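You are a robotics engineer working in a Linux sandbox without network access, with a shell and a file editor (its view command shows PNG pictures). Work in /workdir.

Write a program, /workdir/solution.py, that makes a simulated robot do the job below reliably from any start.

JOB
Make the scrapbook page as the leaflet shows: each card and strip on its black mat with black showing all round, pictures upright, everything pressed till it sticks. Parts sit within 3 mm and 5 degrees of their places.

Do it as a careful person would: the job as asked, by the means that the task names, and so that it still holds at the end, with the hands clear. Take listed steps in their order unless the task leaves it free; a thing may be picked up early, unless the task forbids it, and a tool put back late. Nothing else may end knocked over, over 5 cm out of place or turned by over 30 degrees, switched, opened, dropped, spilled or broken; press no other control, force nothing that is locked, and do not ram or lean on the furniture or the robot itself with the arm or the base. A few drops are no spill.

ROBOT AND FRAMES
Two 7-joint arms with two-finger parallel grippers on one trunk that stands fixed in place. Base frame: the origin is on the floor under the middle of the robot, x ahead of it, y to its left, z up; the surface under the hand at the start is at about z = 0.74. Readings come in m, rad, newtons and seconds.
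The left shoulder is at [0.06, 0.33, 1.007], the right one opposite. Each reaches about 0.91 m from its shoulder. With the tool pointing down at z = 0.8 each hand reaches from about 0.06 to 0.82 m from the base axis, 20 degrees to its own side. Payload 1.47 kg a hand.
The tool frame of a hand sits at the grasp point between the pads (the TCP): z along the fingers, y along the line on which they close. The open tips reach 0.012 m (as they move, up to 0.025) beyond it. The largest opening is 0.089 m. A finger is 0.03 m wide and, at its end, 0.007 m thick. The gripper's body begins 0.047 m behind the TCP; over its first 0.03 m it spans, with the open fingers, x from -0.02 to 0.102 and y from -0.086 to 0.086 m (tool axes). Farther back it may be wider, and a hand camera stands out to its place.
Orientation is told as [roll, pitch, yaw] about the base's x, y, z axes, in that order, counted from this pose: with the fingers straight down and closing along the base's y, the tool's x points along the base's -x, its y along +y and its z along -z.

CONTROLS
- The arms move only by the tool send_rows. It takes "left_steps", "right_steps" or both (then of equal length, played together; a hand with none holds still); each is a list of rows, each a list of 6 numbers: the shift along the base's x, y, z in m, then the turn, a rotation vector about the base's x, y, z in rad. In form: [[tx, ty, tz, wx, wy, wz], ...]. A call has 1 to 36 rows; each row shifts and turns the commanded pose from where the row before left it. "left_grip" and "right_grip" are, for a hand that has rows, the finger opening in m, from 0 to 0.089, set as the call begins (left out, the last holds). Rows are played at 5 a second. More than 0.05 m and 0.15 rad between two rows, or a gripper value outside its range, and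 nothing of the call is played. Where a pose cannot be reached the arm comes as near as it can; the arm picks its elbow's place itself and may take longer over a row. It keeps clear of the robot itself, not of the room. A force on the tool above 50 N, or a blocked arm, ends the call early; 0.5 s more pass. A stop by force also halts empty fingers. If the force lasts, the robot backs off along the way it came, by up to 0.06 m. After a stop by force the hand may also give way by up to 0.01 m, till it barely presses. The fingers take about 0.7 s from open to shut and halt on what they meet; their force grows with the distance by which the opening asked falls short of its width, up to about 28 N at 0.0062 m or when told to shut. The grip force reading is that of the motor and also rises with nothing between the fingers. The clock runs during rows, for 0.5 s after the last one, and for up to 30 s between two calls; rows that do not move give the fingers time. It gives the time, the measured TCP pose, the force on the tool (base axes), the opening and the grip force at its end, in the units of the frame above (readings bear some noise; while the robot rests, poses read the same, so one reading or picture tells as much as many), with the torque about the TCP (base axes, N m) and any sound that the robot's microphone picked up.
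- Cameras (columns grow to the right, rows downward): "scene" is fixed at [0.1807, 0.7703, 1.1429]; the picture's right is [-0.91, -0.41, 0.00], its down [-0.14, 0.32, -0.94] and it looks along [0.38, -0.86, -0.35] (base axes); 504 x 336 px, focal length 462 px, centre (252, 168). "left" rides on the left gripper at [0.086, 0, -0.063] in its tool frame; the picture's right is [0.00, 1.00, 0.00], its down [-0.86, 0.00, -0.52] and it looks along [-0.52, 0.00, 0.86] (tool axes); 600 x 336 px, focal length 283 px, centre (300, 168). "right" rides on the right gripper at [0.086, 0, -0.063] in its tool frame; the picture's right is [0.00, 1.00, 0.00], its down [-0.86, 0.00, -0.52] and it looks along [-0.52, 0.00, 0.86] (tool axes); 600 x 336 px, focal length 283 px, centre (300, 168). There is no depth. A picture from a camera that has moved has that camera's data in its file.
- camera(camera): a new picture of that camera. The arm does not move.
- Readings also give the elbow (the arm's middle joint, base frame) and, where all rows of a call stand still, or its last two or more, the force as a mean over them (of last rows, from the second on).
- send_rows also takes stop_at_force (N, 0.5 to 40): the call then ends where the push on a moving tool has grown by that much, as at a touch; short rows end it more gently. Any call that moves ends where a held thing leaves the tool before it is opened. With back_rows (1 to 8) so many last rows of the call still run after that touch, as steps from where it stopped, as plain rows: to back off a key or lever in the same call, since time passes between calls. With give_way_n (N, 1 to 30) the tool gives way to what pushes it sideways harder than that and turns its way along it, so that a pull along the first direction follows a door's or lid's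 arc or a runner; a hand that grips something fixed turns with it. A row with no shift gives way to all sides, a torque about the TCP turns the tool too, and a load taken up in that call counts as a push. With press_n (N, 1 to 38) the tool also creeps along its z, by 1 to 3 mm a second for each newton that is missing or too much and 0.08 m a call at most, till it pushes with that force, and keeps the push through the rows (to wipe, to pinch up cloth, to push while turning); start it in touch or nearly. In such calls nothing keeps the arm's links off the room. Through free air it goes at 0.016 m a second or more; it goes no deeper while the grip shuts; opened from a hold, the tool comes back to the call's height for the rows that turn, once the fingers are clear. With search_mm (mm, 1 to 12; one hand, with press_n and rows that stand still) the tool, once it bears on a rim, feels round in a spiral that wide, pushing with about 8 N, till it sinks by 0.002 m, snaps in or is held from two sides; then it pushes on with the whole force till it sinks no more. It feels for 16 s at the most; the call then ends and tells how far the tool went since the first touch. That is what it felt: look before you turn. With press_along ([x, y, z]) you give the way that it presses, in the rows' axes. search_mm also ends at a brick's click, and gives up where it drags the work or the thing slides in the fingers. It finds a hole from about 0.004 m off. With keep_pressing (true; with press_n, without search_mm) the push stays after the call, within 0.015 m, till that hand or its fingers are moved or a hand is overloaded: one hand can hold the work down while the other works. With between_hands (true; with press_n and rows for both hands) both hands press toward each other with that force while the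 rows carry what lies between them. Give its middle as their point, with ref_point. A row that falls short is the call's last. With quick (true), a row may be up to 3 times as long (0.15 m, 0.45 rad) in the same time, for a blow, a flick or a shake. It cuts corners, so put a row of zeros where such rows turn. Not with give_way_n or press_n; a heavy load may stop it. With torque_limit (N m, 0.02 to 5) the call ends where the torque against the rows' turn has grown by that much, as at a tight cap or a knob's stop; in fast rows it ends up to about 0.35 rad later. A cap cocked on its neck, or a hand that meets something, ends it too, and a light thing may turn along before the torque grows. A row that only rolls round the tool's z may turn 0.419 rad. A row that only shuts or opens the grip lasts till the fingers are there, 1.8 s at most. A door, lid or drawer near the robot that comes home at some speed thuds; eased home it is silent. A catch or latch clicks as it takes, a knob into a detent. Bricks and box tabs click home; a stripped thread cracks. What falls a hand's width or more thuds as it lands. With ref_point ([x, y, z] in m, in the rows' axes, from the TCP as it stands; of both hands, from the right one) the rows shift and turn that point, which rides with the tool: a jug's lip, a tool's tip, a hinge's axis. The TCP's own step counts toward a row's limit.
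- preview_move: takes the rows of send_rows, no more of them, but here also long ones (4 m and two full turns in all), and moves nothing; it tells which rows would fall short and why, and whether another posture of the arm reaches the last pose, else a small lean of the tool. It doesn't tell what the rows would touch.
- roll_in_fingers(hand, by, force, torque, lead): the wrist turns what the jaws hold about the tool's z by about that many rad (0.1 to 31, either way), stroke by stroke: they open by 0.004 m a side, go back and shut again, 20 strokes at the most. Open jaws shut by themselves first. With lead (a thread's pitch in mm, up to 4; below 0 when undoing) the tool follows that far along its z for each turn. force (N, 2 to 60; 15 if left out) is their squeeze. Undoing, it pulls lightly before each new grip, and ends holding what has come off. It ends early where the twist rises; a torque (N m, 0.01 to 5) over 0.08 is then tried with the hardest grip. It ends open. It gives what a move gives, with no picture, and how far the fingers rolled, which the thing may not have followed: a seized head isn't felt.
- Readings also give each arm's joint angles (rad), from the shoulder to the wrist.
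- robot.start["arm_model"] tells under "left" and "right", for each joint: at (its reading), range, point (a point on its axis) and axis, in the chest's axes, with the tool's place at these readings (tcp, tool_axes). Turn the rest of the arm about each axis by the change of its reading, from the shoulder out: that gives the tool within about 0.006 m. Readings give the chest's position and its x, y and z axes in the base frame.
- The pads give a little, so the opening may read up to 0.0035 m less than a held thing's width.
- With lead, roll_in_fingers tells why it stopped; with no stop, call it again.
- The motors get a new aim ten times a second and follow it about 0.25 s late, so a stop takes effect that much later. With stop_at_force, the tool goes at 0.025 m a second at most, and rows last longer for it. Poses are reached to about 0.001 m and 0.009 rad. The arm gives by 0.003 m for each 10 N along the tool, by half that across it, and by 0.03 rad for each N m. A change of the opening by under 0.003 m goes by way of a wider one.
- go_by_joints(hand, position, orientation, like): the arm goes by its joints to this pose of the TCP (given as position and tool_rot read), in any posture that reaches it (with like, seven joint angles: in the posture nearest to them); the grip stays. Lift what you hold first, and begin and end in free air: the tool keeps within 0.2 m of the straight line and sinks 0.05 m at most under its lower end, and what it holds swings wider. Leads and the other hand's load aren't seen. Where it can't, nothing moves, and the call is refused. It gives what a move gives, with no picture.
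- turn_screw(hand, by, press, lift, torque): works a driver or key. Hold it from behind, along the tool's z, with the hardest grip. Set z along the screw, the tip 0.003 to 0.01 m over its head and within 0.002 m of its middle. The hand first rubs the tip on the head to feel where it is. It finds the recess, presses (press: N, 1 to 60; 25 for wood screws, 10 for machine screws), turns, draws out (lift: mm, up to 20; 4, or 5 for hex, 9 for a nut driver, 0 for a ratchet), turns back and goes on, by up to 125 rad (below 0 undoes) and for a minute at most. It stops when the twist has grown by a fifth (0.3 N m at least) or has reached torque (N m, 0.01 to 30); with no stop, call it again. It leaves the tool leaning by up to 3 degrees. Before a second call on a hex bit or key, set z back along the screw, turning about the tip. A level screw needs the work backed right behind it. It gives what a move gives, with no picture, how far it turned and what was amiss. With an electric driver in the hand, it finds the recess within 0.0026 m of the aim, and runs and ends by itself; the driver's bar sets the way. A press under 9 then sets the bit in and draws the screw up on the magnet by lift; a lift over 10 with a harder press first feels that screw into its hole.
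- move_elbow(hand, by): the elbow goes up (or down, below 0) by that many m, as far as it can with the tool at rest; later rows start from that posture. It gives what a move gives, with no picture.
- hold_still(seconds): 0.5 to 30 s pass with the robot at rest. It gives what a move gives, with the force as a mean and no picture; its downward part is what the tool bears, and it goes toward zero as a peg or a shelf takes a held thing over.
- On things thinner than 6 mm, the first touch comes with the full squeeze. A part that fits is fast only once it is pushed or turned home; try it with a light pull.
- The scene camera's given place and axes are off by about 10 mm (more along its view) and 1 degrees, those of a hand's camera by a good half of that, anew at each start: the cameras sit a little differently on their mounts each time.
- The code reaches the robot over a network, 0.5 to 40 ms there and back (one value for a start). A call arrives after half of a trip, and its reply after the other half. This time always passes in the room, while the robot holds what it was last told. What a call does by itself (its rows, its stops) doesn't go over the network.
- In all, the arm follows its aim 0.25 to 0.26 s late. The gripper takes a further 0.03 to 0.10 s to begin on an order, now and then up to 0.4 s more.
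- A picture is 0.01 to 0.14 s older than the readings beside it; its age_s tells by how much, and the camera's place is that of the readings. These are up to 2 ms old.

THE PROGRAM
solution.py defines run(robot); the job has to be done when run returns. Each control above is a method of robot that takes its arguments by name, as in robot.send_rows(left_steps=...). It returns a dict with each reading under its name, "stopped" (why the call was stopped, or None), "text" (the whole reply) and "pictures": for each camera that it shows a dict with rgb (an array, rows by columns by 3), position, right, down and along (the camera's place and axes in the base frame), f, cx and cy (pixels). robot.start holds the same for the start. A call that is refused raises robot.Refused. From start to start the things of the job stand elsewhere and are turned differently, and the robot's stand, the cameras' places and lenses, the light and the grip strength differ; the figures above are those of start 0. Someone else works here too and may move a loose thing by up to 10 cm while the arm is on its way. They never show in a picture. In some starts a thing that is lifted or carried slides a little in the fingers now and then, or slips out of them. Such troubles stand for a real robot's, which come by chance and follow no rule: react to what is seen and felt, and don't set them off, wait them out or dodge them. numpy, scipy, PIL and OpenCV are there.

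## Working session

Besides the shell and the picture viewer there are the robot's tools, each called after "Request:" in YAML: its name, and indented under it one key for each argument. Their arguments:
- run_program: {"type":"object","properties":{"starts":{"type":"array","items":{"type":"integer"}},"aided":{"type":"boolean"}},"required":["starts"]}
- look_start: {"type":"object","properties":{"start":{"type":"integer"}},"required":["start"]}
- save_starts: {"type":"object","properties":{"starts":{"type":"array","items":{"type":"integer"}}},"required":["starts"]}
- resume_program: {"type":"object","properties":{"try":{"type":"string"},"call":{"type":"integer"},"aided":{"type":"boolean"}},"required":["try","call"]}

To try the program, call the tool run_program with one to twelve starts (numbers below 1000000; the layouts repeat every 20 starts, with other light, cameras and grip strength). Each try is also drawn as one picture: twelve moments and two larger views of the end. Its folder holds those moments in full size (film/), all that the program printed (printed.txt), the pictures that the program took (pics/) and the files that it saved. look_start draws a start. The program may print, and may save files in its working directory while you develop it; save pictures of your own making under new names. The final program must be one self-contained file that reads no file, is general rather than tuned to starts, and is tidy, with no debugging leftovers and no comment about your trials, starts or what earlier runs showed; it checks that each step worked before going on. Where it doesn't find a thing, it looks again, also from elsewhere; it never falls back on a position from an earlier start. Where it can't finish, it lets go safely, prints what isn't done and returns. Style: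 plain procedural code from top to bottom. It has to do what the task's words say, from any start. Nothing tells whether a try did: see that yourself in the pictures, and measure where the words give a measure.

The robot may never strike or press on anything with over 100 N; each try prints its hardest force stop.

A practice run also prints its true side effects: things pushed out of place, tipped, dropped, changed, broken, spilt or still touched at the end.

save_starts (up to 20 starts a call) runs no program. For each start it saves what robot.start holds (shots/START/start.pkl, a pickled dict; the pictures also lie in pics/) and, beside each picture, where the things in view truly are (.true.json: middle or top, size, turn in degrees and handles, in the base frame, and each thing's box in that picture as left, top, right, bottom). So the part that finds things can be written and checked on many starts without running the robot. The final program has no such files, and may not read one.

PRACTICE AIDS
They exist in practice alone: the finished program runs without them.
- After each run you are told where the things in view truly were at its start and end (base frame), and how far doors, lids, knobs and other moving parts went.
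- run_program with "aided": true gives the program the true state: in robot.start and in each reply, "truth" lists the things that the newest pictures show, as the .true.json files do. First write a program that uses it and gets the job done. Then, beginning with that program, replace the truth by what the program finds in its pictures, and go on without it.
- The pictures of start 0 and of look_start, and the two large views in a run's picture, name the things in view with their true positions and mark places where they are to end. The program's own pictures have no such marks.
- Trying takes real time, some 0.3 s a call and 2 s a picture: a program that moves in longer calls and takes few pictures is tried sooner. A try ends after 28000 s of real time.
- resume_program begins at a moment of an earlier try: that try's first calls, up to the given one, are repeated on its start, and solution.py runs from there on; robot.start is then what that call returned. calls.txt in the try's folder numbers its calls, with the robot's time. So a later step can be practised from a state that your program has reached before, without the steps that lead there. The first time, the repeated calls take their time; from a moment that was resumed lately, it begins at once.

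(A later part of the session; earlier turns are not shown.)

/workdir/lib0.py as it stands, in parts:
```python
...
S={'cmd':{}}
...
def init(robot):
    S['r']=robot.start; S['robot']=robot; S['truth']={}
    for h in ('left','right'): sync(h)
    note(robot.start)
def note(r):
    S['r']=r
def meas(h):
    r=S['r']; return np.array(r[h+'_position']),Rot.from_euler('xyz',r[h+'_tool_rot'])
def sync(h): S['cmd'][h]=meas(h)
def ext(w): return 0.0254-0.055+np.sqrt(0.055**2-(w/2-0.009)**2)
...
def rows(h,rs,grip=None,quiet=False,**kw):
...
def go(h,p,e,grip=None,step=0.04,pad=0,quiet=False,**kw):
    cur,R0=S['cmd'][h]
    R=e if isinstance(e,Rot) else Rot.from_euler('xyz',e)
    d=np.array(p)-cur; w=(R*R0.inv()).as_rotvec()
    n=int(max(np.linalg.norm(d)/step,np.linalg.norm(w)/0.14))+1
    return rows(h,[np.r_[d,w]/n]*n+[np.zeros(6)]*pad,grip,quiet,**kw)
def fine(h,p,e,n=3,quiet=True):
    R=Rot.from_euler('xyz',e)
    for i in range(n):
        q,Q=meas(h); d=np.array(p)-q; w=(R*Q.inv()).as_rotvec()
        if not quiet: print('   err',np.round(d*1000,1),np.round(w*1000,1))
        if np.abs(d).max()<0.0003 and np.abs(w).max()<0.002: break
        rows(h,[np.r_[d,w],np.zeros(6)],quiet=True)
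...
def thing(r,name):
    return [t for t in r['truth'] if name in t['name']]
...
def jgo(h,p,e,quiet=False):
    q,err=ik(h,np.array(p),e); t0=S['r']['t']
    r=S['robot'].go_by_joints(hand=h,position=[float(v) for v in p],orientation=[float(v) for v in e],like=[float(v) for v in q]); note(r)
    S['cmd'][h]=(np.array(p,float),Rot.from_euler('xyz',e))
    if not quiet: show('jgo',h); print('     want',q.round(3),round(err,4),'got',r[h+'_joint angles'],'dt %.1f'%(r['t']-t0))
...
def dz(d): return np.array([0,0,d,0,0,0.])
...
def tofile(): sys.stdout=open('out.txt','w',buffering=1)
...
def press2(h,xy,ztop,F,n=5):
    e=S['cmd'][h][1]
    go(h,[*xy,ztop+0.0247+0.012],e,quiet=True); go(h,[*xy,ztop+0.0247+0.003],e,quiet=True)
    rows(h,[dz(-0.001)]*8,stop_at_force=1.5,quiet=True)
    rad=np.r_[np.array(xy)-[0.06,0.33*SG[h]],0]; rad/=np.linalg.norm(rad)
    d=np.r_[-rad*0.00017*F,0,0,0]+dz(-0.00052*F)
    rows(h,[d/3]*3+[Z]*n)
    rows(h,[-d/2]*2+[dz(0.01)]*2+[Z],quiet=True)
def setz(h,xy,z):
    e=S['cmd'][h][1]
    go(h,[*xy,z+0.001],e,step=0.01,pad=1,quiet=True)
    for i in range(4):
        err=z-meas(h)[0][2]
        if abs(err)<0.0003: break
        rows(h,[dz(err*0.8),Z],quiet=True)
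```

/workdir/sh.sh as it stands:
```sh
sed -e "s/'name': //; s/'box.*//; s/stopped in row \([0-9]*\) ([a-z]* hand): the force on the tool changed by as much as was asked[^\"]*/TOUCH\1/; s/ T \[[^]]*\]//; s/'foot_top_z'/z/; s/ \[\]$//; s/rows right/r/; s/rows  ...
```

View /workdir/v/a.png

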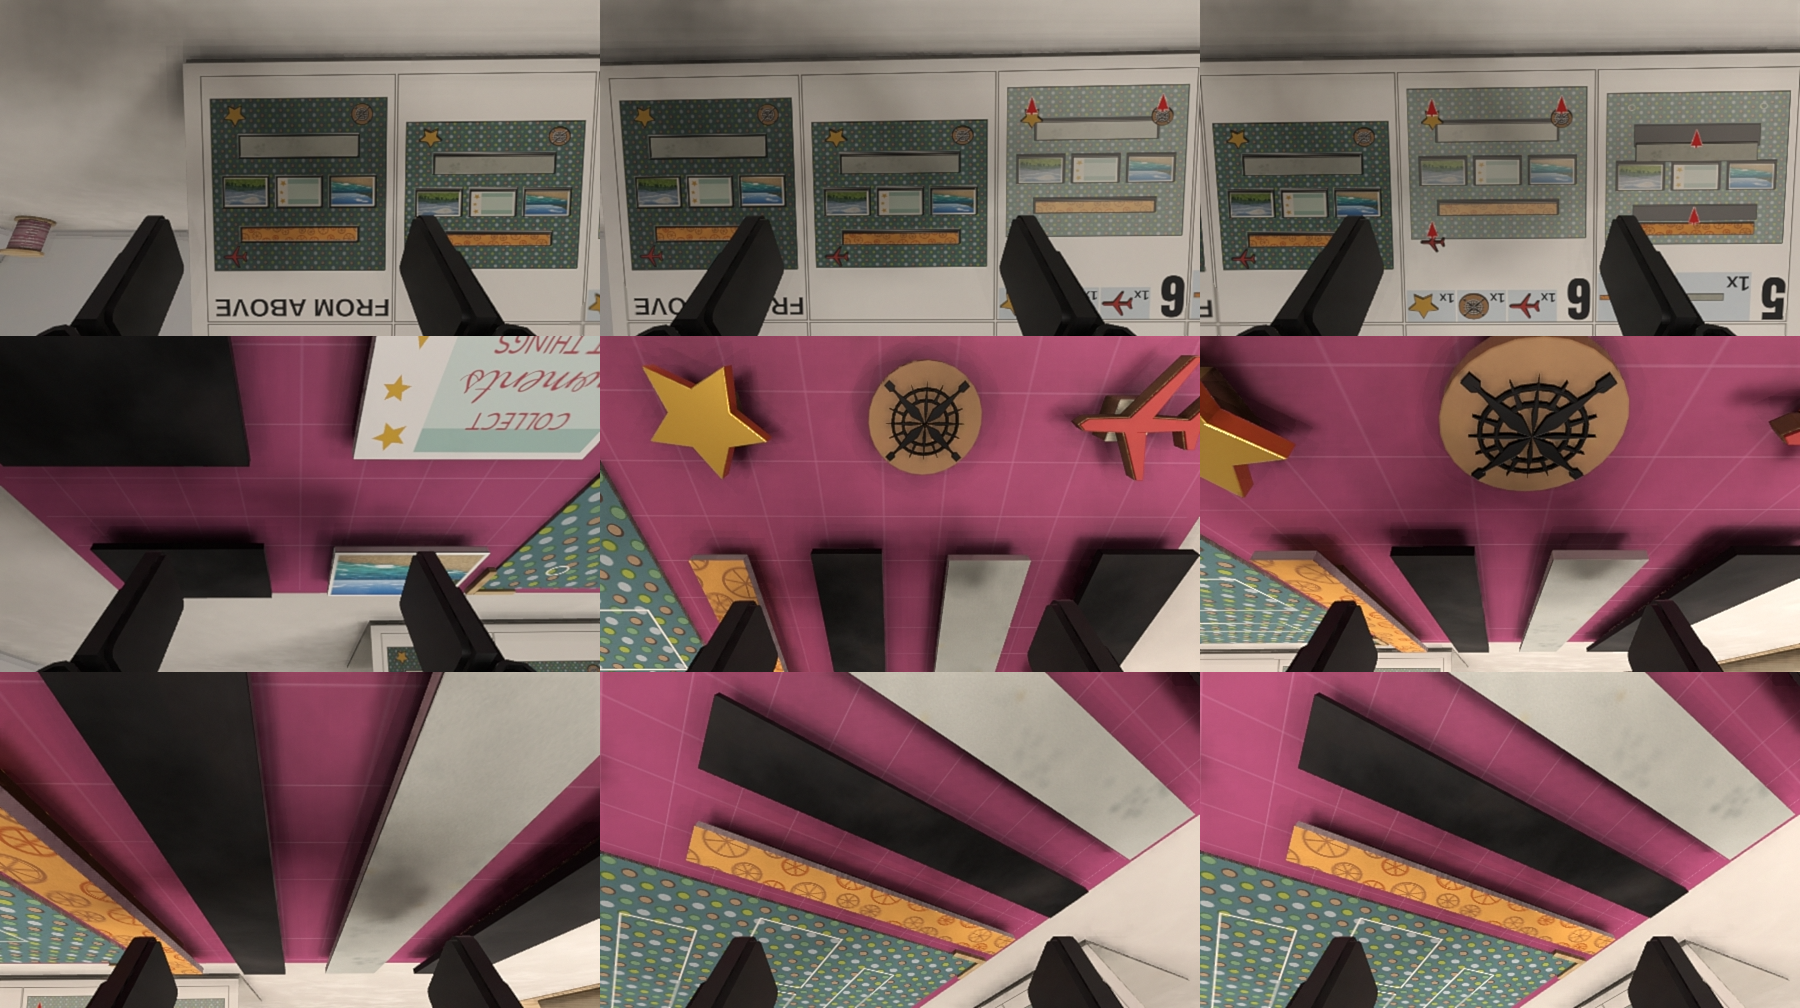

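```bash
cd /workdir; df -h . | tail -1; sh sh.sh runs/009_start12/out.txt 200 | head -70; sed -n '/^def run/,$p' runs/008_start12/solution.py; sh sh.sh runs/008_start12/out.txt 170 | head -50
```

```text
/dev/vda        252G  1.7G   80G   2% /
   TRUTH {'small black mat', [0.594, -0.393, 0.771], 'yaw': -90.0, 'tilt': 0, z: [0.769, 0.773]}
     page [0.48, -0.06, 0.747] -90.0 [0.746, 0.748]
===== 0 0
   TRUTH {'small black mat', [0.49, 0.033, 0.75], 'yaw': -90.0, 'tilt': 0, z: [0.748, 0.752]}
     page [0.48, -0.06, 0.747] -90.0 [0.746, 0.748]
at right 29.9 [0.4904, 0.0329, 0.7689] [0.003, 0.002, -1.571] F [0.4, 0.2, -0.3] w 0.0633 0.0
r 32.8 [0.5005, 0.0314, 0.7699] [0.003, 0.002, -1.571] F [-0.1, 0.1, -0.2] w 0.0633 0.1
hold right 33.9 [0.5004, 0.0316, 0.7699] [0.003, 0.002, -1.571] F [0.2, 0.3, -0.7] w 0.0633 0.1
   TRUTH {'small black mat', [0.498, 0.033, 0.75], 'yaw': -90.0, 'tilt': 0, z: [0.748, 0.752]}
     page [0.48, -0.06, 0.747] -90.0 [0.746, 0.748]
   TRUTH {'small black mat', [0.497, 0.034, 0.765], 'yaw': -90.0, 'tilt': 0, z: [0.763, 0.767]}
     page [0.48, -0.06, 0.747] -90.0 [0.746, 0.748]
===== 3 5
   TRUTH {'small black mat', [0.489, 0.035, 0.75], 'yaw': -90.0, 'tilt': 0, z: [0.748, 0.752]}
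     page [0.48, -0.06, 0.747] -90.0 [0.746, 0.748]
r 57.6 [0.4899, 0.0343, 0.7764] [0.002, 0.003, -1.571] F [-2.0, 0.0, 3.3] w 0.0001 22.4
   TRUTH {'small black mat', [0.489, 0.035, 0.75], 'yaw': -90.0, 'tilt': 0, z: [0.748, 0.752]}
     page [0.48, -0.06, 0.747] -90.0 [0.746, 0.748]
at right 67.0 [0.4904, 0.035, 0.7686] [0.0, 0.005, -1.571] F [0.9, -0.2, -0.1] w 0.064 0.0
r 69.9 [0.4999, 0.0359, 0.7684] [0.0, 0.005, -1.571] F [0.0, 0.3, 0.5] w 0.064 0.2
hold right 71.0 [0.5, 0.0357, 0.7684] [0.0, 0.005, -1.571] F [-0.4, -0.2, -0.3] w 0.064 0.0
   TRUTH {'small black mat', [0.497, 0.035, 0.75], 'yaw': -90.0, 'tilt': 0, z: [0.748, 0.752]}
     page [0.481, -0.06, 0.747] -90.0 [0.746, 0.748]
   TRUTH {'small black mat', [0.496, 0.035, 0.764], 'yaw': -90.0, 'tilt': 0, z: [0.762, 0.766]}
     page [0.481, -0.06, 0.747] -90.0 [0.746, 0.748]
===== 6 5
   TRUTH {'small black mat', [0.49, 0.033, 0.75], 'yaw': -90.0, 'tilt': 0, z: [0.748, 0.752]}
     page [0.481, -0.06, 0.747] -90.0 [0.746, 0.748]
r 93.6 [0.4895, 0.0336, 0.7762] [0.005, -0.002, -1.571] F [0.0, -0.3, 2.9] w 0.0 22.1
   TRUTH {'small black mat', [0.49, 0.033, 0.75], 'yaw': -90.0, 'tilt': 0, z: [0.748, 0.752]}
     page [0.481, -0.06, 0.747] -90.0 [0.746, 0.748]
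at right 99.9 [0.4901, 0.0324, 0.7689] [-0.002, 0.002, -1.571] F [0.4, -0.7, -0.3] w 0.0639 0.1
r 101.7 [0.4936, 0.0329, 0.7683] [-0.004, 0.002, -1.571] F [-2.1, 0.4, 1.7] w 0.0643 1.0 ["TOUCH6"]
hold right 102.8 [0.4936, 0.0329, 0.7683] [-0.004, 0.002, -1.571] F [-1.9, 0.6, 1.2] w 0.0643 1.2
   TRUTH {'small black mat', [0.49, 0.033, 0.75], 'yaw': -90.0, 'tilt': 0, z: [0.748, 0.752]}
     page [0.481, -0.06, 0.747] -90.0 [0.746, 0.748]
   TRUTH {'small black mat', [0.489, 0.032, 0.765], 'yaw': -90.0, 'tilt': 0, z: [0.763, 0.767]}
     page [0.481, -0.06, 0.747] -90.0 [0.746, 0.748]
===== 10 5
   TRUTH {'small black mat', [0.49, 0.035, 0.75], 'yaw': -90.0, 'tilt': 0, z: [0.748, 0.752]}
     page [0.481, -0.06, 0.747] -90.0 [0.746, 0.748]
r 126.6 [0.4894, 0.035, 0.7761] [0.007, 0.006, -1.562] F [0.0, 0.2, 6.8] w 0.0 22.2
   TRUTH {'small black mat', [0.49, 0.035, 0.75], 'yaw': -90.0, 'tilt': 0, z: [0.748, 0.752]}
     page [0.481, -0.06, 0.747] -90.0 [0.746, 0.748]
at right 136.0 [0.4911, 0.0345, 0.7687] [-0.003, 0.0, -1.578] F [0.2, -0.1, 0.6] w 0.0645 0.0
r 138.4 [0.4959, 0.0351, 0.7685] [-0.01, 0.002, -1.576] F [-2.0, 0.1, 1.4] w 0.0645 0.7 ["TOUCH9"]
hold right 139.4 [0.4957, 0.0344, 0.7688] [0.0, -0.002, -1.576] F [-1.9, 1.7, 0.4] w 0.0647 0.9
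   TRUTH {'small black mat', [0.492, 0.035, 0.75], 'yaw': -90.0, 'tilt': 0, z: [0.748, 0.752]}
     page [0.481, -0.06, 0.747] -90.0 [0.746, 0.748]
   TRUTH {'small black mat', [0.492, 0.033, 0.765], 'yaw': -90.0, 'tilt': 0, z: [0.763, 0.767]}
     page [0.481, -0.06, 0.747] -90.0 [0.746, 0.748]
===== 16 10
   TRUTH {'small black mat', [0.491, 0.032, 0.75], 'yaw': -90.0, 'tilt': 0, z: [0.748, 0.752]}
     page [0.481, -0.06, 0.747] -90.0 [0.746, 0.748]
r 167.1 [0.4911, 0.0336, 0.7763] [0.0, 0.003, -1.578] F [-2.6, -1.6, 14.4] w 0.0001 22.6
   TRUTH {'small black mat', [0.491, 0.033, 0.75], 'yaw': -90.0, 'tilt': 0, z: [0.748, 0.752]}
     page [0.481, -0.06, 0.747] -90.0 [0.746, 0.748]
at right 173.5 [0.4893, 0.0339, 0.7688] [0.0, -0.002, -1.569] F [-0.6, 0.5, 0.6] w 0.0643 0.0
r 175.9 [0.4987, 0.0331, 0.7717] [-0.002, 0.0, -1.569] F [-0.2, 0.8, 2.9] w 0.0643 0.3 ["TOUCH9"]
hold right 176.9 [0.4988, 0.0332, 0.7714] [-0.004, -0.002, -1.569] F [0.3, 0.1, 4.8] w 0.0649 0.9
   TRUTH {'small black mat', [0.493, 0.033, 0.75], 'yaw': -90.0, 'tilt': 0, z: [0.748, 0.752]}
     page [0.481, -0.06, 0.747] -90.0 [0.746, 0.748]
   TRUTH {'small black mat', [0.492, 0.034, 0.767], 'yaw': -90.0, 'tilt': 0, z: [0.765, 0.769]}
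     page [0.48, -0.06, 0.747] -90.0 [0.746, 0.748]
===== 28 10
   TRUTH {'small black mat', [0.491, 0.034, 0.75], 'yaw': -90.0, 'tilt': 0, z: [0.748, 0.752]}
     page [0.48, -0.059, 0.747] -90.0 [0.746, 0.748]
r 204.6 [0.4909, 0.0347, 0.7761] [0.016, 0.005, -1.578] F [-2.0, -2.6, 20.4] w 0.0 22.0
   TRUTH {'small black mat', [0.491, 0.034, 0.75], 'yaw': -90.0, 'tilt': 0, z: [0.748, 0.752]}
     page [0.481, -0.059, 0.747] -90.0 [0.746, 0.748]
def run(robot):
    tofile(); init(robot)
    px,py=thing(robot.start,'album')[0]['centre'][:2]
    jgo('left',[0.4,py+0.45,1.03],[0,0,H],True)
    h='right'; e=[0,0,-H]; W=0.058
    src=[px+0.115,py-0.332]; dst=[px+0.01,py+0.094]
    jgo(h,[*src,0.85],e,True); rows(h,[Z]*3,grip=W+0.012,quiet=True)
    zg=0.7548+ext(W)
    go(h,[*src,zg],e,step=0.02,pad=1,quiet=True)
    rows(h,[Z]*4,grip=W-0.008); go(h,[*src,0.83],e,step=0.02,quiet=True)
    jgo(h,[*dst,0.83],e,True)
    go(h,[*dst,zg-0.002],e,step=0.02,pad=1,quiet=True); fine(h,[*dst,zg-0.002],e,2)
    rows(h,[dz(-0.001)]*8,stop_at_force=2); rows(h,[Z]*3,grip=W+0.01,quiet=True); go(h,[*dst,0.80],e,quiet=True)
    s=1
    for F,n in ((0,0),(0,0),(4,10),(8,10),(15,10),(30,30)):
        t=both(h,'mat',dst); c=np.array(t['centre'][:2])
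        if F:
            rows(h,[Z]*4,grip=0.0,quiet=True); press(h,c,0.752,F,n); t=both(h,'mat',dst); c=np.array(t['centre'][:2])
        print('=====',F,n)
        rows(h,[Z]*4,grip=0.064,quiet=True)
        go(h,[*c,0.79],e,quiet=True); go(h,[*c,0.7497+ext(0.064)],e,step=0.005,pad=1,quiet=True)
        for k in range(3):
            r=rows(h,[np.array([s*0.002,0,0,0,0,0]),Z,Z,Z,Z],quiet=True); print('     ',r['right_position'],r['right_ft_force'])
            if abs(r['right_ft_force'][0])>6: break
        go(h,[*c,0.7497+ext(0.064)],e,quiet=True); go(h,[*c,0.79],e,quiet=True); s=-s
    both(h,'mat',dst)
    go(h,[*dst,0.85],e)
r 9.2 [0.5943, -0.3913, 0.777] [-0.002, 0.0, -1.571] F [0.1, -0.1, 0.5] w 0.0578 21.8
r 17.1 [0.4901, 0.0324, 0.7711] [0.0, 0.0, -1.571] F [0.1, -0.1, 0.1] w 0.0578 22.3 ["TOUCH6"]
   TRUTH {'small black mat', [0.49, 0.032, 0.75], 'yaw': -90.0, 'tilt': 0, z: [0.748, 0.752]}
     page [0.48, -0.06, 0.747] -90.0 [0.746, 0.748]
===== 0 0
      [0.4929, 0.0316, 0.7701] [0.5, 0.3, 0.0]
      [0.4948, 0.0321, 0.7712] [-0.2, 0.8, 3.0]
      [0.4952, 0.0322, 0.7711] [-1.9, -1.2, 3.7]
   TRUTH {'small black mat', [0.491, 0.032, 0.75], 'yaw': -90.0, 'tilt': 0, z: [0.748, 0.752]}
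     page [0.48, -0.06, 0.747] -90.0 [0.746, 0.748]
===== 0 0
      [0.4892, 0.0307, 0.77] [-0.2, -0.1, -0.1]
      [0.4869, 0.0306, 0.7697] [-0.4, 0.7, -0.4]
      [0.4854, 0.031, 0.7707] [0.0, 0.3, 2.6]
   TRUTH {'small black mat', [0.49, 0.032, 0.75], 'yaw': -90.0, 'tilt': 0, z: [0.748, 0.752]}
     page [0.479, -0.06, 0.747] -90.0 [0.746, 0.748]
r 46.3 [0.4901, 0.032, 0.7763] [0.0, 0.0, -1.571] F [-0.8, -1.0, 2.9] w 0.0 21.8
   TRUTH {'small black mat', [0.49, 0.032, 0.75], 'yaw': -90.0, 'tilt': 0, z: [0.748, 0.752]}
     page [0.479, -0.06, 0.747] -90.0 [0.746, 0.748]
===== 4 10
      [0.4911, 0.0319, 0.7705] [-0.2, -0.8, 1.1]
      [0.4931, 0.0312, 0.7708] [0.4, -0.5, -0.5]
      [0.4955, 0.0318, 0.7717] [-0.2, 1.2, 2.9]
   TRUTH {'small black mat', [0.49, 0.032, 0.75], 'yaw': -90.0, 'tilt': 0, z: [0.748, 0.752]}
     page [0.479, -0.06, 0.747] -90.0 [0.746, 0.748]
r 65.6 [0.4906, 0.0315, 0.7763] [0.002, 0.0, -1.571] F [-2.3, -2.4, 8.5] w 0.0001 22.4
   TRUTH {'small black mat', [0.49, 0.032, 0.75], 'yaw': -90.0, 'tilt': 0, z: [0.748, 0.752]}
     page [0.48, -0.06, 0.747] -90.0 [0.746, 0.748]
===== 8 10
      [0.4892, 0.0324, 0.7688] [-0.6, -0.3, 0.6]
      [0.4874, 0.0336, 0.7698] [-0.4, -0.4, -0.2]
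      [0.4854, 0.0335, 0.7697] [0.6, 0.2, 0.1]
   TRUTH {'small black mat', [0.489, 0.032, 0.75], 'yaw': -90.0, 'tilt': 0, z: [0.748, 0.752]}
     page [0.479, -0.06, 0.747] -90.0 [0.746, 0.748]
r 84.5 [0.49, 0.034, 0.7763] [0.0, 0.0, -1.571] F [-3.9, -4.9, 13.7] w 0.0001 22.1
   TRUTH {'small black mat', [0.489, 0.032, 0.75], 'yaw': -90.0, 'tilt': 0, z: [0.748, 0.752]}
     page [0.48, -0.059, 0.747] -90.0 [0.746, 0.748]
===== 15 10
      [0.4918, 0.0315, 0.7696] [0.4, -0.3, 0.5]
      [0.4941, 0.0317, 0.7694] [-2.0, 0.3, 0.7]
      [0.4943, 0.0315, 0.7692] [-3.8, 0.6, 1.2]
   TRUTH {'small black mat', [0.491, 0.032, 0.75], 'yaw': -90.0, 'tilt': 0, z: [0.748, 0.752]}
     page [0.481, -0.06, 0.747] -90.0 [0.746, 0.748]
r 107.1 [0.4936, 0.0343, 0.7761] [0.007, 0.004, -1.571] F [-8.9, -7.0, 29.2] w 0.0001 21.9
   TRUTH {'small black mat', [0.493, 0.035, 0.75], 'yaw': -90.0, 'tilt': 0, z: [0.748, 0.752]}
     page [0.481, -0.059, 0.747] -90.0 [0.746, 0.748]
===== 30 30
      [0.4907, 0.0358, 0.7691] [0.4, 0.4, 0.3]
      [0.4893, 0.0347, 0.7694] [1.6, 0.8, 1.0]
      [0.487, 0.0346, 0.7681] [-0.8, 0.2, -0.2]
```

```bash
cd /workdir; cat lib0.py > solution.py; cat >> solution.py <<'EOF'
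def run(robot):
    tofile(); init(robot)
    px,py=thing(robot.start,'album')[0]['centre'][:2]
    jgo('left',[0.4,py+0.45,1.03],[0,0,H],True)
    h='right'; e=[0,0,-H]; W=0.058
    src=[px+0.115,py-0.332]; dst=[px+0.01,py+0.094]
    jgo(h,[*src,0.85],e,True)
    def F():
        note(robot.hold_still(seconds=4)); return np.array(S['r'][h+'_ft_force'])
    def grab(src,z):
        rows(h,[Z]*3,grip=W+0.008,quiet=True); go(h,[*src,0.795],e,quiet=True)
        setz(h,src,z+0.0008+ext(W))
        rows(h,[Z]*4,grip=W-0.008,quiet=True)
    def put():
        rows(h,[dz(0.005)]*2,quiet=True)
        go(h,[*dst,0.785],e,quiet=True)
        go(h,[*dst,0.7735],e,step=0.02,pad=1,quiet=True); fine(h,[*dst,0.7735],e,3)
        rows(h,[dz(-0.001)]*8,stop_at_force=1.5,quiet=True); rows(h,[Z]*3,grip=W+0.008,quiet=True); go(h,[*dst,0.80],e,quiet=True)
    def where():
        r=robot.camera(camera=h); t=min(thing(r,'mat'),key=lambda t:abs(t['centre'][1]-dst[1])); P=thing(r,'album')[0]
        return np.array(t['centre']),np.array(P['centre'])
    grab(src,0.754); put()
    for pts,Fp,n in (([],0,0),([(0,0)],15,10),([(0,0)],36,25),([(0,0),(.016,.028),(-.016,.028),(.016,-.028),(-.016,-.028)],25,10)):
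      for mode in ('pull','shear'):
        c,P=where()
        for o in pts:
            rows(h,[Z]*4,grip=0.0,quiet=True); press2(h,c[:2]+o,0.752,Fp,n)
        c,P=where(); print('=====',len(pts),Fp,n,mode,c,P)
        grab(c[:2],0.748); p0=meas(h)[0]; out=[]
        for k in range(7):
            out.append('%s%s'%(np.round((meas(h)[0]-p0)*1000,1)[[1,2]].tolist(),F().round(1).tolist()))
            rows(h,[dz(0.0007) if mode=='pull' else np.array([0,-0.001,0,0,0,0]),Z],quiet=True)
        print('   ',' '.join(out).replace(', ',',')); print('   ',where())
        put()
EOF
```

```text
(no output)
```

Request:
run_program:
  starts: [12]
  aided: true

```text
start 12: the program ran to its end; ended at 604 s after 363 calls; force stops 0; side effects: none; picture: runs/010_start12/film.png
truly, at the start (base frame, m): thin black strip middle [0.52, 0.185, 0.756], turned 0.0 degrees; orange pattern strip middle [0.52, 0.13, 0.756], turned 0.0 degrees; small black mat middle [0.595, -0.392, 0.756], turned -90.0 degrees; small beach print middle [0.595, -0.278, 0.756], turned -90.0 degrees; small black mat middle [0.485, -0.392, 0.756], turned -90.0 degrees; motto card middle [0.485, -0.278, 0.756], turned -90.0 degrees; small black mat middle [0.375, -0.392, 0.756], turned -90.0 degrees; small hills print middle [0.375, -0.278, 0.756], turned -90.0 degrees; broad black strip middle [0.52, 0.314, 0.756], turned 0.0 degrees; grey marbled band middle [0.52, 0.246, 0.756], turned 0.0 degrees; gold chipboard star middle [0.362, 0.145, 0.757], turned -90.0 degrees; brown chipboard compass middle [0.36, 0.215, 0.756], turned -90.0 degrees; red chipboard aeroplane middle [0.36, 0.285, 0.757], turned -90.0 degrees; polka-dot album page middle [0.48, -0.06, 0.747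], turned -90.0 degrees; pink project board middle [0.48, -0.06, 0.747], turned -90.0 degrees; scrapbook page leaflet middle [0.81, -0.024, 0.873], turned -92.0 degrees
truly, at the end (base frame, m): thin black strip middle [0.52, 0.185, 0.756], turned 0.0 degrees; orange pattern strip middle [0.52, 0.13, 0.756], turned 0.0 degrees; small black mat middle [0.49, 0.034, 0.75], turned -90.0 degrees; small beach print middle [0.595, -0.278, 0.756], turned -90.0 degrees; small black mat middle [0.485, -0.392, 0.756], turned -90.0 degrees; motto card middle [0.485, -0.278, 0.756], turned -90.0 degrees; small black mat middle [0.375, -0.392, 0.756], turned -90.0 degrees; small hills print middle [0.375, -0.278, 0.756], turned -90.0 degrees; broad black strip middle [0.52, 0.314, 0.756], turned 0.0 degrees; grey marbled band middle [0.52, 0.246, 0.756], turned 0.0 degrees; gold chipboard star middle [0.362, 0.145, 0.757], turned -90.0 degrees; brown chipboard compass middle [0.36, 0.215, 0.756], turned -90.0 degrees; red chipboard aeroplane middle [0.36, 0.285, 0.757], turned -90.0 degrees; pink project board middle [0.48, -0.06, 0.747], turned -90.0 degrees; polka-dot album page middle [0.481, -0.061, 0.747], turned -90.0 degrees; scrapbook page leaflet middle [0.81, -0.024, 0.873], turned -92.0 degrees
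```

```bash
cd /workdir; cat runs/010_start12/out.txt
```

```text
===== 0 0 0 pull [0.49  0.033 0.75 ] [ 0.48  -0.06   0.747]
    [0.0,0.0][-0.7,0.9,4.6] [-0.1,0.0][0.1,0.8,5.6] [-0.9,-0.1][1.4,0.8,3.3] [-1.3,-0.1][-1.2,0.9,3.7] [-2.2,0.2][-0.5,-0.4,0.0] [-1.9,0.2][-0.1,0.2,1.7] [-2.0,1.0][0.3,0.7,-0.1]
    (array([0.491, 0.033, 0.75 ]), array([ 0.481, -0.06 ,  0.747]))
===== 0 0 0 shear [0.49  0.033 0.75 ] [ 0.481 -0.06   0.747]
    [0.0,0.0][0.2,-0.4,5.2] [0.0,0.0][-0.5,0.6,6.5] [-0.3,0.1][0.0,1.3,3.6] [-1.2,0.1][-0.5,1.9,5.6] [-1.5,-0.2][-1.1,2.4,5.4] [-2.5,0.0][-1.2,2.6,4.4] [-2.8,-0.1][-0.1,3.5,5.7]
    (array([0.491, 0.032, 0.75 ]), array([ 0.481, -0.061,  0.747]))
rows right 139.8 [0.4922, 0.0308, 0.7761] [0.002, 0.002, -1.576] F [-0.7, -1.6, 13.0] T [-0.07, 0.04, 0.0] w 0.0 21.6 []
===== 1 15 10 pull [0.491 0.032 0.75 ] [ 0.481 -0.061  0.747]
    [0.0,0.0][0.3,-0.3,-0.8] [0.0,0.0][-0.1,-0.9,-0.2] [0.1,1.0][0.9,-0.7,0.5] [-0.8,2.0][-0.2,-1.1,-0.5] [-0.8,3.0][0.3,-0.2,0.0] [0.6,3.9][-0.2,-0.7,-1.0] [-0.3,4.8][0.3,-0.5,0.2]
    (array([0.492, 0.032, 0.755]), array([ 0.481, -0.061,  0.747]))
rows right 206.4 [0.4889, 0.0323, 0.7761] [0.003, 0.002, -1.578] F [-0.3, -1.9, 11.8] T [-0.12, 0.04, 0.03] w 0.0 22.2 []
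===== 1 15 10 shear [0.49  0.034 0.75 ] [ 0.481 -0.061  0.747]
    [0.0,0.0][-0.2,0.0,-0.2] [-2.4,-0.2][0.0,0.3,1.4] [-2.2,-0.2][-0.2,0.6,-0.3] [-3.7,-0.2][1.1,-0.3,-0.5] [-4.9,0.0][0.2,-0.6,0.7] [-6.1,1.0][-0.9,0.6,0.1] [-6.0,1.0][-0.2,-0.1,-0.6]
    (array([0.49 , 0.027, 0.751]), array([ 0.481, -0.061,  0.747]))
rows right 275.6 [0.4908, 0.0344, 0.7762] [0.014, 0.005, -1.576] F [-4.7, -2.9, 26.4] T [-0.3, 0.13, -0.09] w 0.0001 22.3 []
===== 1 36 25 pull [0.492 0.034 0.75 ] [ 0.481 -0.06   0.747]
    [0.0,0.0][-0.3,0.4,2.4] [-1.6,0.2][-0.5,-1.0,0.2] [-1.5,0.2][-0.2,0.5,0.4] [-1.3,1.0][-0.3,0.2,-0.7] [-2.3,2.2][0.2,-0.4,0.8] [-0.8,3.2][-0.4,-0.1,0.1] [-2.0,3.2][0.5,0.5,-0.1]
    (array([0.492, 0.032, 0.754]), array([ 0.481, -0.06 ,  0.747]))
rows right 343.7 [0.49, 0.0352, 0.7762] [0.016, 0.003, -1.578] F [-3.6, -4.9, 28.1] T [-0.27, 0.15, -0.01] w 0.0 21.8 []
===== 1 36 25 shear [0.491 0.034 0.75 ] [ 0.481 -0.059  0.747]
    [0.0,0.0][0.5,0.6,0.3] [-0.9,0.1][0.0,0.9,0.7] [-2.2,0.3][0.0,0.4,0.3] [-2.4,0.2][0.0,0.9,2.0] [-2.6,0.3][-0.5,0.0,3.1] [-4.7,0.2][-0.6,-0.4,-0.5] [-4.7,0.2][0.9,1.6,2.7]
    (array([0.491, 0.029, 0.75 ]), array([ 0.481, -0.06 ,  0.747]))
rows right 407.9 [0.4902, 0.0353, 0.7763] [0.007, 0.005, -1.58] F [-2.3, -0.2, 17.7] T [-0.23, 0.07, -0.06] w 0.0002 21.9 []
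rows right 417.1 [0.5066, 0.0634, 0.7762] [0.007, 0.004, -1.58] F [-0.5, -1.1, 16.1] T [-0.27, 0.05, -0.01] w 0.0002 22.0 []
rows right 426.4 [0.4736, 0.0649, 0.7761] [0.011, 0.005, -1.578] F [-0.7, -0.8, 16.4] T [-0.3, 0.04, 0.03] w 0.0002 21.9 []
rows right 436.0 [0.5046, 0.0084, 0.7762] [0.009, 0.003, -1.58] F [-2.0, -2.4, 19.9] T [-0.22, 0.02, 0.0] w 0.0002 21.6 []
rows right 445.5 [0.4738, 0.0077, 0.7761] [0.007, 0.005, -1.578] F [-4.3, -2.3, 20.9] T [-0.21, 0.13, -0.04] w 0.0002 21.6 []
===== 5 25 10 pull [0.49  0.036 0.75 ] [ 0.481 -0.06   0.747]
    [0.0,0.0][0.0,0.1,0.2] [0.0,0.0][-0.9,0.3,-1.8] [0.0,0.9][-0.4,0.0,-0.4] [0.0,0.9][-0.8,0.8,-0.2] [-0.2,1.9][0.4,0.4,-0.6] [-0.1,3.3][0.4,0.8,0.1] [-0.2,3.3][0.9,-0.4,0.3]
    (array([0.49 , 0.035, 0.754]), array([ 0.481, -0.06 ,  0.747]))
rows right 509.2 [0.4907, 0.0334, 0.7763] [0.012, 0.009, -1.579] F [-3.3, -2.5, 18.6] T [-0.32, 0.06, 0.0] w 0.0 22.1 []
rows right 518.6 [0.5066, 0.0621, 0.7762] [0.012, 0.007, -1.58] F [-2.8, -3.0, 20.3] T [-0.39, 0.09, 0.02] w 0.0 21.3 []
rows right 527.6 [0.472, 0.0634, 0.7763] [0.012, 0.012, -1.578] F [-0.2, 0.2, 18.3] T [-0.28, 0.04, -0.06] w 0.0 22.1 []
rows right 537.2 [0.5072, 0.0057, 0.7763] [0.012, 0.011, -1.578] F [-1.5, -0.6, 18.9] T [-0.2, 0.11, 0.02] w 0.0 22.2 []
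rows right 546.1 [0.4729, 0.0057, 0.7763] [0.012, 0.012, -1.578] F [-1.3, -0.9, 18.0] T [-0.22, 0.07, -0.07] w 0.0 21.5 []
===== 5 25 10 shear [0.491 0.035 0.75 ] [ 0.481 -0.06   0.747]
    [0.0,0.0][0.0,-0.2,2.6] [-0.2,0.0][0.8,3.1,1.8] [-2.5,0.2][-0.1,1.0,2.6] [-2.6,0.2][0.0,2.2,3.1] [-5.3,0.1][1.0,0.2,1.3] [-4.4,0.1][-0.6,-0.7,2.4] [-5.9,0.2][-0.7,0.3,3.1]
    (array([0.491, 0.027, 0.75 ]), array([ 0.481, -0.061,  0.747]))
```

```bash
cd /workdir; cat lib0.py > solution.py; cat >> solution.py <<'EOF'
def run(robot):
    tofile(); init(robot)
    px,py=thing(robot.start,'album')[0]['centre'][:2]
    jgo('left',[0.4,py+0.45,1.03],[0,0,H],True)
    h='right'; e=[0,0,-H]; W=0.058
    src=[px+0.115,py-0.332]; dst=[px+0.01,py+0.094]
    jgo(h,[*src,0.85],e,True)
    def grab(src,z):
        rows(h,[Z]*3,grip=W+0.012,quiet=True); go(h,[*src,0.795],e,quiet=True)
        setz(h,src,z+0.0012+ext(W))
        rows(h,[Z]*4,grip=W-0.008,quiet=True)
    def put():
        rows(h,[dz(0.005)]*2,quiet=True)
        go(h,[*dst,0.785],e,quiet=True)
        go(h,[*dst,0.7735],e,step=0.02,pad=1,quiet=True); fine(h,[*dst,0.7735],e,3)
        rows(h,[dz(-0.001)]*8,stop_at_force=1.5,quiet=True); rows(h,[Z]*3,grip=W+0.008,quiet=True); go(h,[*dst,0.80],e,quiet=True)
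    def where():
        r=robot.camera(camera=h); t=min(thing(r,'mat'),key=lambda t:abs(t['centre'][1]-dst[1])); P=thing(r,'album')[0]
        return np.array(t['centre']),np.array(P['centre'])
    def rep(tag):
        r=S['r']; c,P=where(); print('   ',tag,r[h+'_position'],r[h+'_ft_force'],'mat',c,'page',P,'rel',np.round((c-P)*1000)[:2]); return c
    grab(src,0.754); put()
    for Fp,n in ((0,0),(10,5),(20,10),(44,25)):
      for mode in ('top','side'):
        c,P=where(); print('=====',Fp,n,mode,c,P)
        rows(h,[Z]*4,grip=0.0,quiet=True)
        if Fp: press2(h,c[:2],0.752,Fp,n); c=rep('pressed')
        if mode=='top':
            go(h,[*c[:2],0.7797],e,quiet=True); rows(h,[dz(-0.001)]*8,stop_at_force=1.2,quiet=True); rep('touch')
            rows(h,[np.array([0,-.001,0,0,0,0])]*10,press_n=2,quiet=True); rep('drag')
            rows(h,[dz(0.01)]*3+[Z],quiet=True); sync(h)
        else:
            q=c[:2]+[0,0.0415+0.015+0.004]
            go(h,[*q,0.785],e,quiet=True); go(h,[*q,0.776],e,quiet=True); rows(h,[dz(-0.001)]*8,stop_at_force=1.2,quiet=True); z=meas(h)[0][2]; rep('page touch')
            setz(h,q,z+0.0013)
            for k in range(3):
                rows(h,[np.array([0,-.001,0,0,0,0])]*4,stop_at_force=6,quiet=True); rep('push')
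                if S['r']['stopped']: break
            rows(h,[np.array([0,.003,0,0,0,0])]+[dz(0.01)]*3+[Z],quiet=True); sync(h)
        c,P=where(); grab(c[:2],0.748); put()
EOF
```

```text
(no output)
```

Request:
run_program:
  starts: [12]
  aided: true

```text
start 12: the program ran to its end; ended at 292 s after 277 calls; force stops 0; side effects: none; picture: runs/011_start12/film.png
truly, at the start (base frame, m): thin black strip middle [0.52, 0.185, 0.756], turned 0.0 degrees; orange pattern strip middle [0.52, 0.13, 0.756], turned 0.0 degrees; small black mat middle [0.595, -0.392, 0.756], turned -90.0 degrees; small beach print middle [0.595, -0.278, 0.756], turned -90.0 degrees; small black mat middle [0.485, -0.392, 0.756], turned -90.0 degrees; motto card middle [0.485, -0.278, 0.756], turned -90.0 degrees; small black mat middle [0.375, -0.392, 0.756], turned -90.0 degrees; small hills print middle [0.375, -0.278, 0.756], turned -90.0 degrees; broad black strip middle [0.52, 0.314, 0.756], turned 0.0 degrees; grey marbled band middle [0.52, 0.246, 0.756], turned 0.0 degrees; gold chipboard star middle [0.362, 0.145, 0.757], turned -90.0 degrees; brown chipboard compass middle [0.36, 0.215, 0.756], turned -90.0 degrees; red chipboard aeroplane middle [0.36, 0.285, 0.757], turned -90.0 degrees; polka-dot album page middle [0.48, -0.06, 0.747], turned -90.0 degrees; pink project board middle [0.48, -0.06, 0.747], turned -90.0 degrees; scrapbook page leaflet middle [0.81, -0.024, 0.873], turned -92.0 degrees
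truly, at the end (base frame, m): thin black strip middle [0.52, 0.185, 0.756], turned 0.0 degrees; orange pattern strip middle [0.52, 0.13, 0.756], turned 0.0 degrees; small black mat middle [0.496, 0.028, 0.75], turned -90.0 degrees; small beach print middle [0.595, -0.278, 0.756], turned -90.0 degrees; small black mat middle [0.485, -0.392, 0.756], turned -90.0 degrees; motto card middle [0.485, -0.278, 0.756], turned -90.0 degrees; small black mat middle [0.375, -0.392, 0.756], turned -90.0 degrees; small hills print middle [0.375, -0.278, 0.756], turned -90.0 degrees; broad black strip middle [0.52, 0.314, 0.756], turned 0.0 degrees; grey marbled band middle [0.52, 0.246, 0.756], turned 0.0 degrees; gold chipboard star middle [0.362, 0.145, 0.757], turned -90.0 degrees; brown chipboard compass middle [0.36, 0.215, 0.756], turned -90.0 degrees; red chipboard aeroplane middle [0.36, 0.285, 0.757], turned -90.0 degrees; polka-dot album page middle [0.481, -0.06, 0.747], turned -90.0 degrees; pink project board middle [0.48, -0.06, 0.747], turned -90.0 degrees; scrapbook page leaflet middle [0.81, -0.024, 0.873], turned -92.0 degrees
```

```bash
cd /workdir; sh sh.sh runs/011_start12/out.txt
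```

```text
===== 0 0 top [0.491 0.034 0.75 ] [ 0.48  -0.06   0.747]
    touch [0.4913, 0.0338, 0.7764] [0.3, 0.1, 1.2] mat [0.491 0.034 0.75 ] page [ 0.48  -0.06   0.747] rel [11. 94.]
    drag [0.4913, 0.0233, 0.7764] [0.2, 0.8, 0.1] mat [0.491 0.034 0.75 ] page [ 0.48  -0.06   0.747] rel [11. 94.]
===== 0 0 side [0.491 0.034 0.75 ] [ 0.48  -0.06   0.747]
    page touch [0.4904, 0.095, 0.7726] [-0.4, -0.2, -0.4] mat [0.491 0.034 0.75 ] page [ 0.48  -0.06   0.747] rel [11. 94.]
    push [0.491, 0.0894, 0.7731] [-0.8, 1.7, 0.0] mat [0.491 0.033 0.75 ] page [ 0.48  -0.06   0.747] rel [11. 93.]
    push [0.4912, 0.0854, 0.7739] [-0.1, -0.2, -0.6] mat [0.491 0.029 0.75 ] page [ 0.48  -0.061  0.747] rel [11. 90.]
    push [0.491, 0.0811, 0.7733] [0.2, 0.1, -0.6] mat [0.491 0.025 0.75 ] page [ 0.48  -0.061  0.747] rel [11. 86.]
===== 10 5 top [0.491 0.025 0.75 ] [ 0.48  -0.061  0.747]
r 86.8 [0.4899, 0.0242, 0.7762] [0.005, 0.002, -1.565] F [-0.1, 0.1, 6.7] w 0.0 22.0
    pressed [0.4901, 0.0227, 0.7971] [0.3, 0.5, -0.1] mat [0.491 0.025 0.75 ] page [ 0.48  -0.061  0.747] rel [11. 86.]
    touch [0.4906, 0.0237, 0.7762] [-0.2, 0.6, 0.2] mat [0.491 0.025 0.75 ] page [ 0.48  -0.061  0.747] rel [11. 86.]
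    drag [0.4908, 0.0147, 0.7765] [-0.4, 2.1, 1.9] mat [0.491 0.025 0.75 ] page [ 0.48  -0.061  0.747] rel [11. 86.]
===== 10 5 side [0.489 0.035 0.75 ] [ 0.481 -0.061  0.747]
r 117.6 [0.489, 0.0344, 0.7762] [0.003, 0.002, -1.574] F [-0.2, 1.2, 6.4] w 0.0 22.0
    pressed [0.4881, 0.0359, 0.7974] [0.3, -0.2, -0.1] mat [0.489 0.035 0.75 ] page [ 0.481 -0.061  0.747] rel [ 8. 96.]
    page touch [0.4879, 0.095, 0.7724] [-1.3, -0.5, -0.8] mat [0.489 0.035 0.75 ] page [ 0.481 -0.061  0.747] rel [ 8. 96.]
    push [0.4891, 0.0911, 0.7737] [0.6, 0.3, 0.1] mat [0.489 0.035 0.75 ] page [ 0.481 -0.061  0.747] rel [ 8. 96.]
    push [0.4897, 0.0886, 0.7741] [0.0, -0.4, 0.6] mat [0.489 0.032 0.75 ] page [ 0.481 -0.061  0.747] rel [ 8. 93.]
    push [0.4897, 0.083, 0.7749] [0.8, -0.2, -0.8] mat [0.489 0.026 0.75 ] page [ 0.481 -0.061  0.747] rel [ 8. 87.]
===== 20 10 top [0.485 0.034 0.75 ] [ 0.481 -0.061  0.747]
r 152.8 [0.4846, 0.0336, 0.7761] [0.009, 0.004, -1.569] F [-2.2, -0.9, 16.4] w 0.0 21.8
    pressed [0.4853, 0.0326, 0.797] [0.8, -0.3, 0.6] mat [0.485 0.034 0.75 ] page [ 0.481 -0.061  0.747] rel [ 4. 95.]
    touch [0.4849, 0.0343, 0.7764] [-0.6, 0.7, 0.3] mat [0.485 0.034 0.75 ] page [ 0.481 -0.061  0.747] rel [ 4. 95.]
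    drag [0.4846, 0.0241, 0.7764] [0.0, -0.5, 0.6] mat [0.485 0.034 0.75 ] page [ 0.481 -0.061  0.747] rel [ 4. 95.]
===== 20 10 side [0.491 0.035 0.75 ] [ 0.481 -0.06   0.747]
r 184.2 [0.4917, 0.0358, 0.7764] [0.011, 0.004, -1.569] F [-2.7, -0.2, 15.5] w 0.0 21.9
    pressed [0.4913, 0.0356, 0.7963] [-0.5, 0.6, 0.2] mat [0.491 0.035 0.75 ] page [ 0.481 -0.06   0.747] rel [10. 95.]
    page touch [0.4919, 0.0955, 0.7722] [0.1, -0.3, 0.2] mat [0.491 0.035 0.75 ] page [ 0.481 -0.06   0.747] rel [10. 95.]
    push [0.4895, 0.0914, 0.7737] [0.4, 0.5, -0.1] mat [0.491 0.035 0.75 ] page [ 0.481 -0.06   0.747] rel [10. 95.]
    push [0.4908, 0.0867, 0.7733] [-0.4, 0.8, 0.6] mat [0.492 0.03  0.75 ] page [ 0.481 -0.061  0.747] rel [11. 91.]
    push [0.4901, 0.0836, 0.774] [0.3, 0.3, -0.3] mat [0.491 0.027 0.75 ] page [ 0.481 -0.061  0.747] rel [10. 88.]
===== 44 25 top [0.49  0.034 0.75 ] [ 0.481 -0.061  0.747]
r 229.6 [0.49, 0.0353, 0.7763] [0.023, 0.007, -1.573] F [-2.8, -3.8, 32.1] w 0.0002 22.1
    pressed [0.49, 0.0335, 0.797] [-0.4, -0.8, 0.2] mat [0.49  0.034 0.75 ] page [ 0.481 -0.06   0.747] rel [ 9. 94.]
    touch [0.4894, 0.0337, 0.7766] [0.1, 0.0, 0.4] mat [0.49  0.034 0.75 ] page [ 0.481 -0.06   0.747] rel [ 9. 94.]
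    drag [0.4894, 0.0229, 0.7763] [-0.1, -0.2, 1.1] mat [0.49  0.034 0.75 ] page [ 0.481 -0.06   0.747] rel [ 9. 94.]
===== 44 25 side [0.495 0.036 0.75 ] [ 0.481 -0.06   0.747]
r 263.6 [0.4944, 0.0365, 0.7762] [0.011, 0.009, -1.566] F [-2.8, -1.6, 32.1] w 0.0 22.0
    pressed [0.4948, 0.0346, 0.797] [0.1, 0.0, -0.8] mat [0.495 0.036 0.75 ] page [ 0.481 -0.06   0.747] rel [14. 96.]
    page touch [0.4943, 0.0952, 0.7722] [0.4, -0.6, 0.1] mat [0.495 0.036 0.75 ] page [ 0.481 -0.06   0.747] rel [14. 96.]
    push [0.4949, 0.0926, 0.7723] [1.0, -0.3, 0.4] mat [0.495 0.036 0.75 ] page [ 0.481 -0.06   0.747] rel [14. 96.]
    push [0.4956, 0.0885, 0.7735] [0.0, -0.3, 0.3] mat [0.495 0.032 0.75 ] page [ 0.481 -0.06   0.747] rel [14. 92.]
    push [0.4955, 0.0845, 0.773] [0.0, -0.2, 0.4] mat [0.495 0.028 0.75 ] page [ 0.481 -0.06   0.747] rel [14. 88.]
```

```bash
cd /workdir; ls runs/002_start18/pics runs/003_start18/pics | tr '\n' ' '; sed -n '/^def run/,$p' runs/003_start18/solution.py
```

```text
runs/002_start18/pics: 000_left.json 000_left.png 000_right.json 000_right.png 000_scene.json 000_scene.png  runs/003_start18/pics: 000_left.json 000_left.png 000_right.json 000_right.png 000_scene.json 000_scene.png 005_right.json 005_right.png 007_right.json 007_right.png 009_right.json 009_right.png 011_right.json 011_right.png 014_right.json 014_right.png 016_right.json 016_right.png 018_right.json 018_right.png def run(robot):
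    r=robot.start
    def go(h,p,rv):
        nonlocal r
        cur=np.array(r[h+'_position']); R0=Rot.from_euler('xyz',r[h+'_tool_rot'])
        d=np.array(p)-cur; w=(Rot.from_euler('xyz',rv)*R0.inv()).as_rotvec()
        n=int(max(np.linalg.norm(d)/0.04,np.linalg.norm(w)/0.12))+1
        r=robot.send_rows(**{h+'_steps':[list(d/n)+list(w/n)]*n})
        print(r['text'], list(r['pictures']))
    go("left",[0.4,0.5,1.05],[0,0,0])
    go('right',[0.5,-0.1,1.0],[0,0,0])
    go('right',[0.66,0.05,0.97],[0,-0.55,0])
    robot.camera(camera='right')
    for y in (0.15,0.05,-0.05):
        go('right',[0.76,y,0.96],[0,-0.55,0])
        robot.camera(camera='right')
        go('right',[0.73,y,0.85],[0,-0.55,0])
        robot.camera(camera='right')
```

```bash
cd /workdir; python3 -c "
import cv2,numpy as np
ims=[cv2.rotate(cv2.imread('runs/003_start18/pics/%s_right.png'%n),cv2.ROTATE_180) for n in ('007','011','016','009','014','018')]
cv2.imwrite('v/a.png',np.vstack([np.hstack(ims[:3]),np.hstack(ims[3:])]))
"
```

```text
(no output)
```

View /workdir/v/a.png

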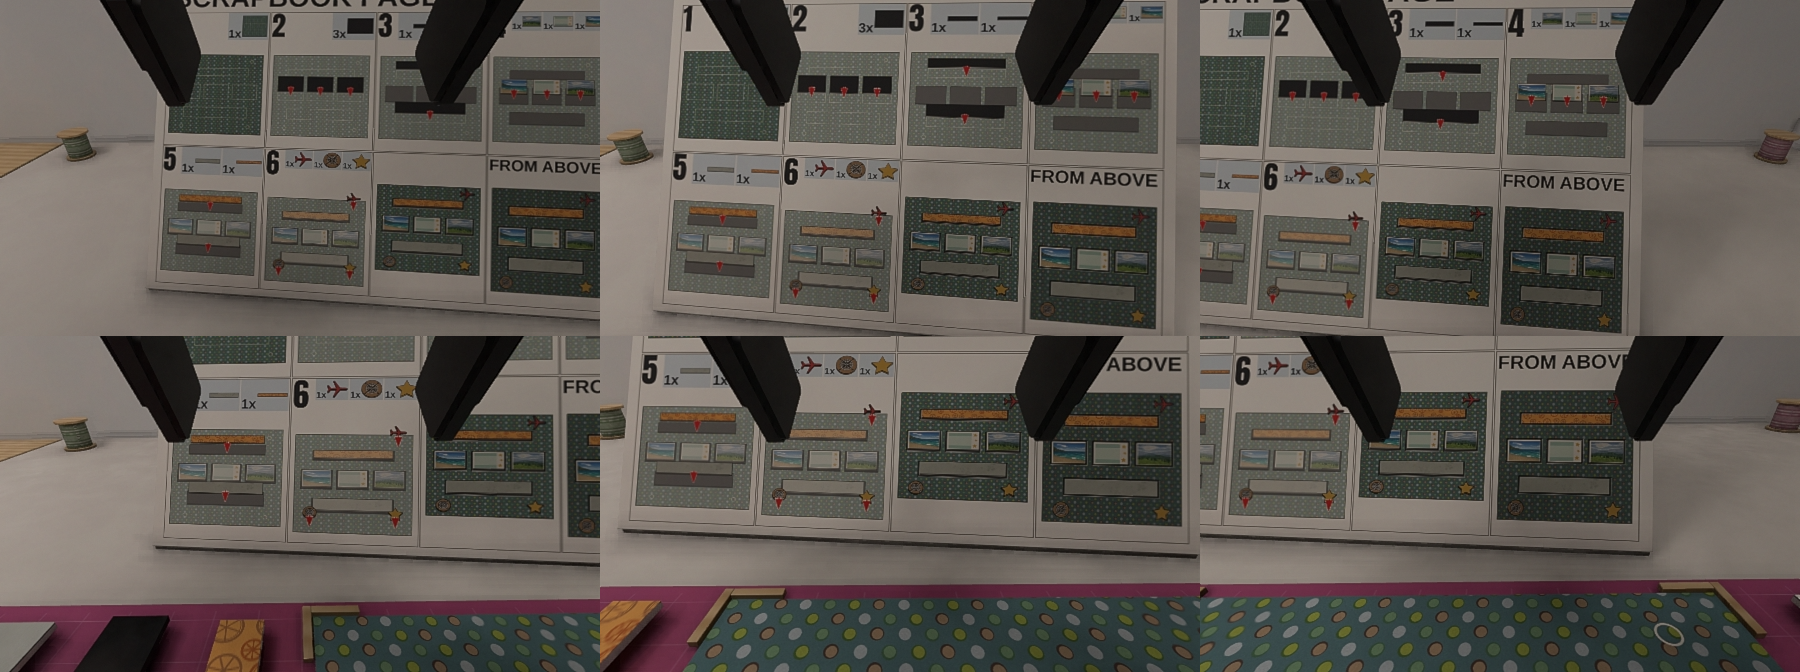

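Request:
look_start:
  start: 12

```text
t: 0.0
left_position: [0.422, 0.1902, 1.0462]
left_tool_rot: [0.0, 0.0, 0.002]
left_ft_force: [0.2, 0.5, 0.2]
left_wrist_torque: [-0.03, 0.03, -0.02]
left_width: 0.089
left_finger_force: 0.1
left_joint angles: [0.677, -0.321, -0.265, 2.126, -0.086, 1.326, -2.695]
left_elbow: [0.0359, 0.3716, 1.303]
right_position: [0.4735, -0.2201, 0.9946]
right_tool_rot: [0.0, 0.0, 0.0]
right_ft_force: [-0.2, 0.5, -0.2]
right_wrist_torque: [0.01, 0.0, 0.0]
right_width: 0.0886
right_finger_force: 0.0
right_joint angles: [1.822, -0.78, -1.211, 2.079, -0.728, 1.44, -2.29]
right_elbow: [0.1535, -0.5043, 1.2276]
chest position: [-0.0001, -0.0001, 1.0072]
chest axes: [[1.0, 0.0004, 0.0], [-0.0004, 1.0, 0.0], [0.0, 0.0, 1.0]]
pictures: runs/012_start12/pics/000_scene.png, runs/012_start12/pics/000_right.png, runs/012_start12/pics/000_left.png
```

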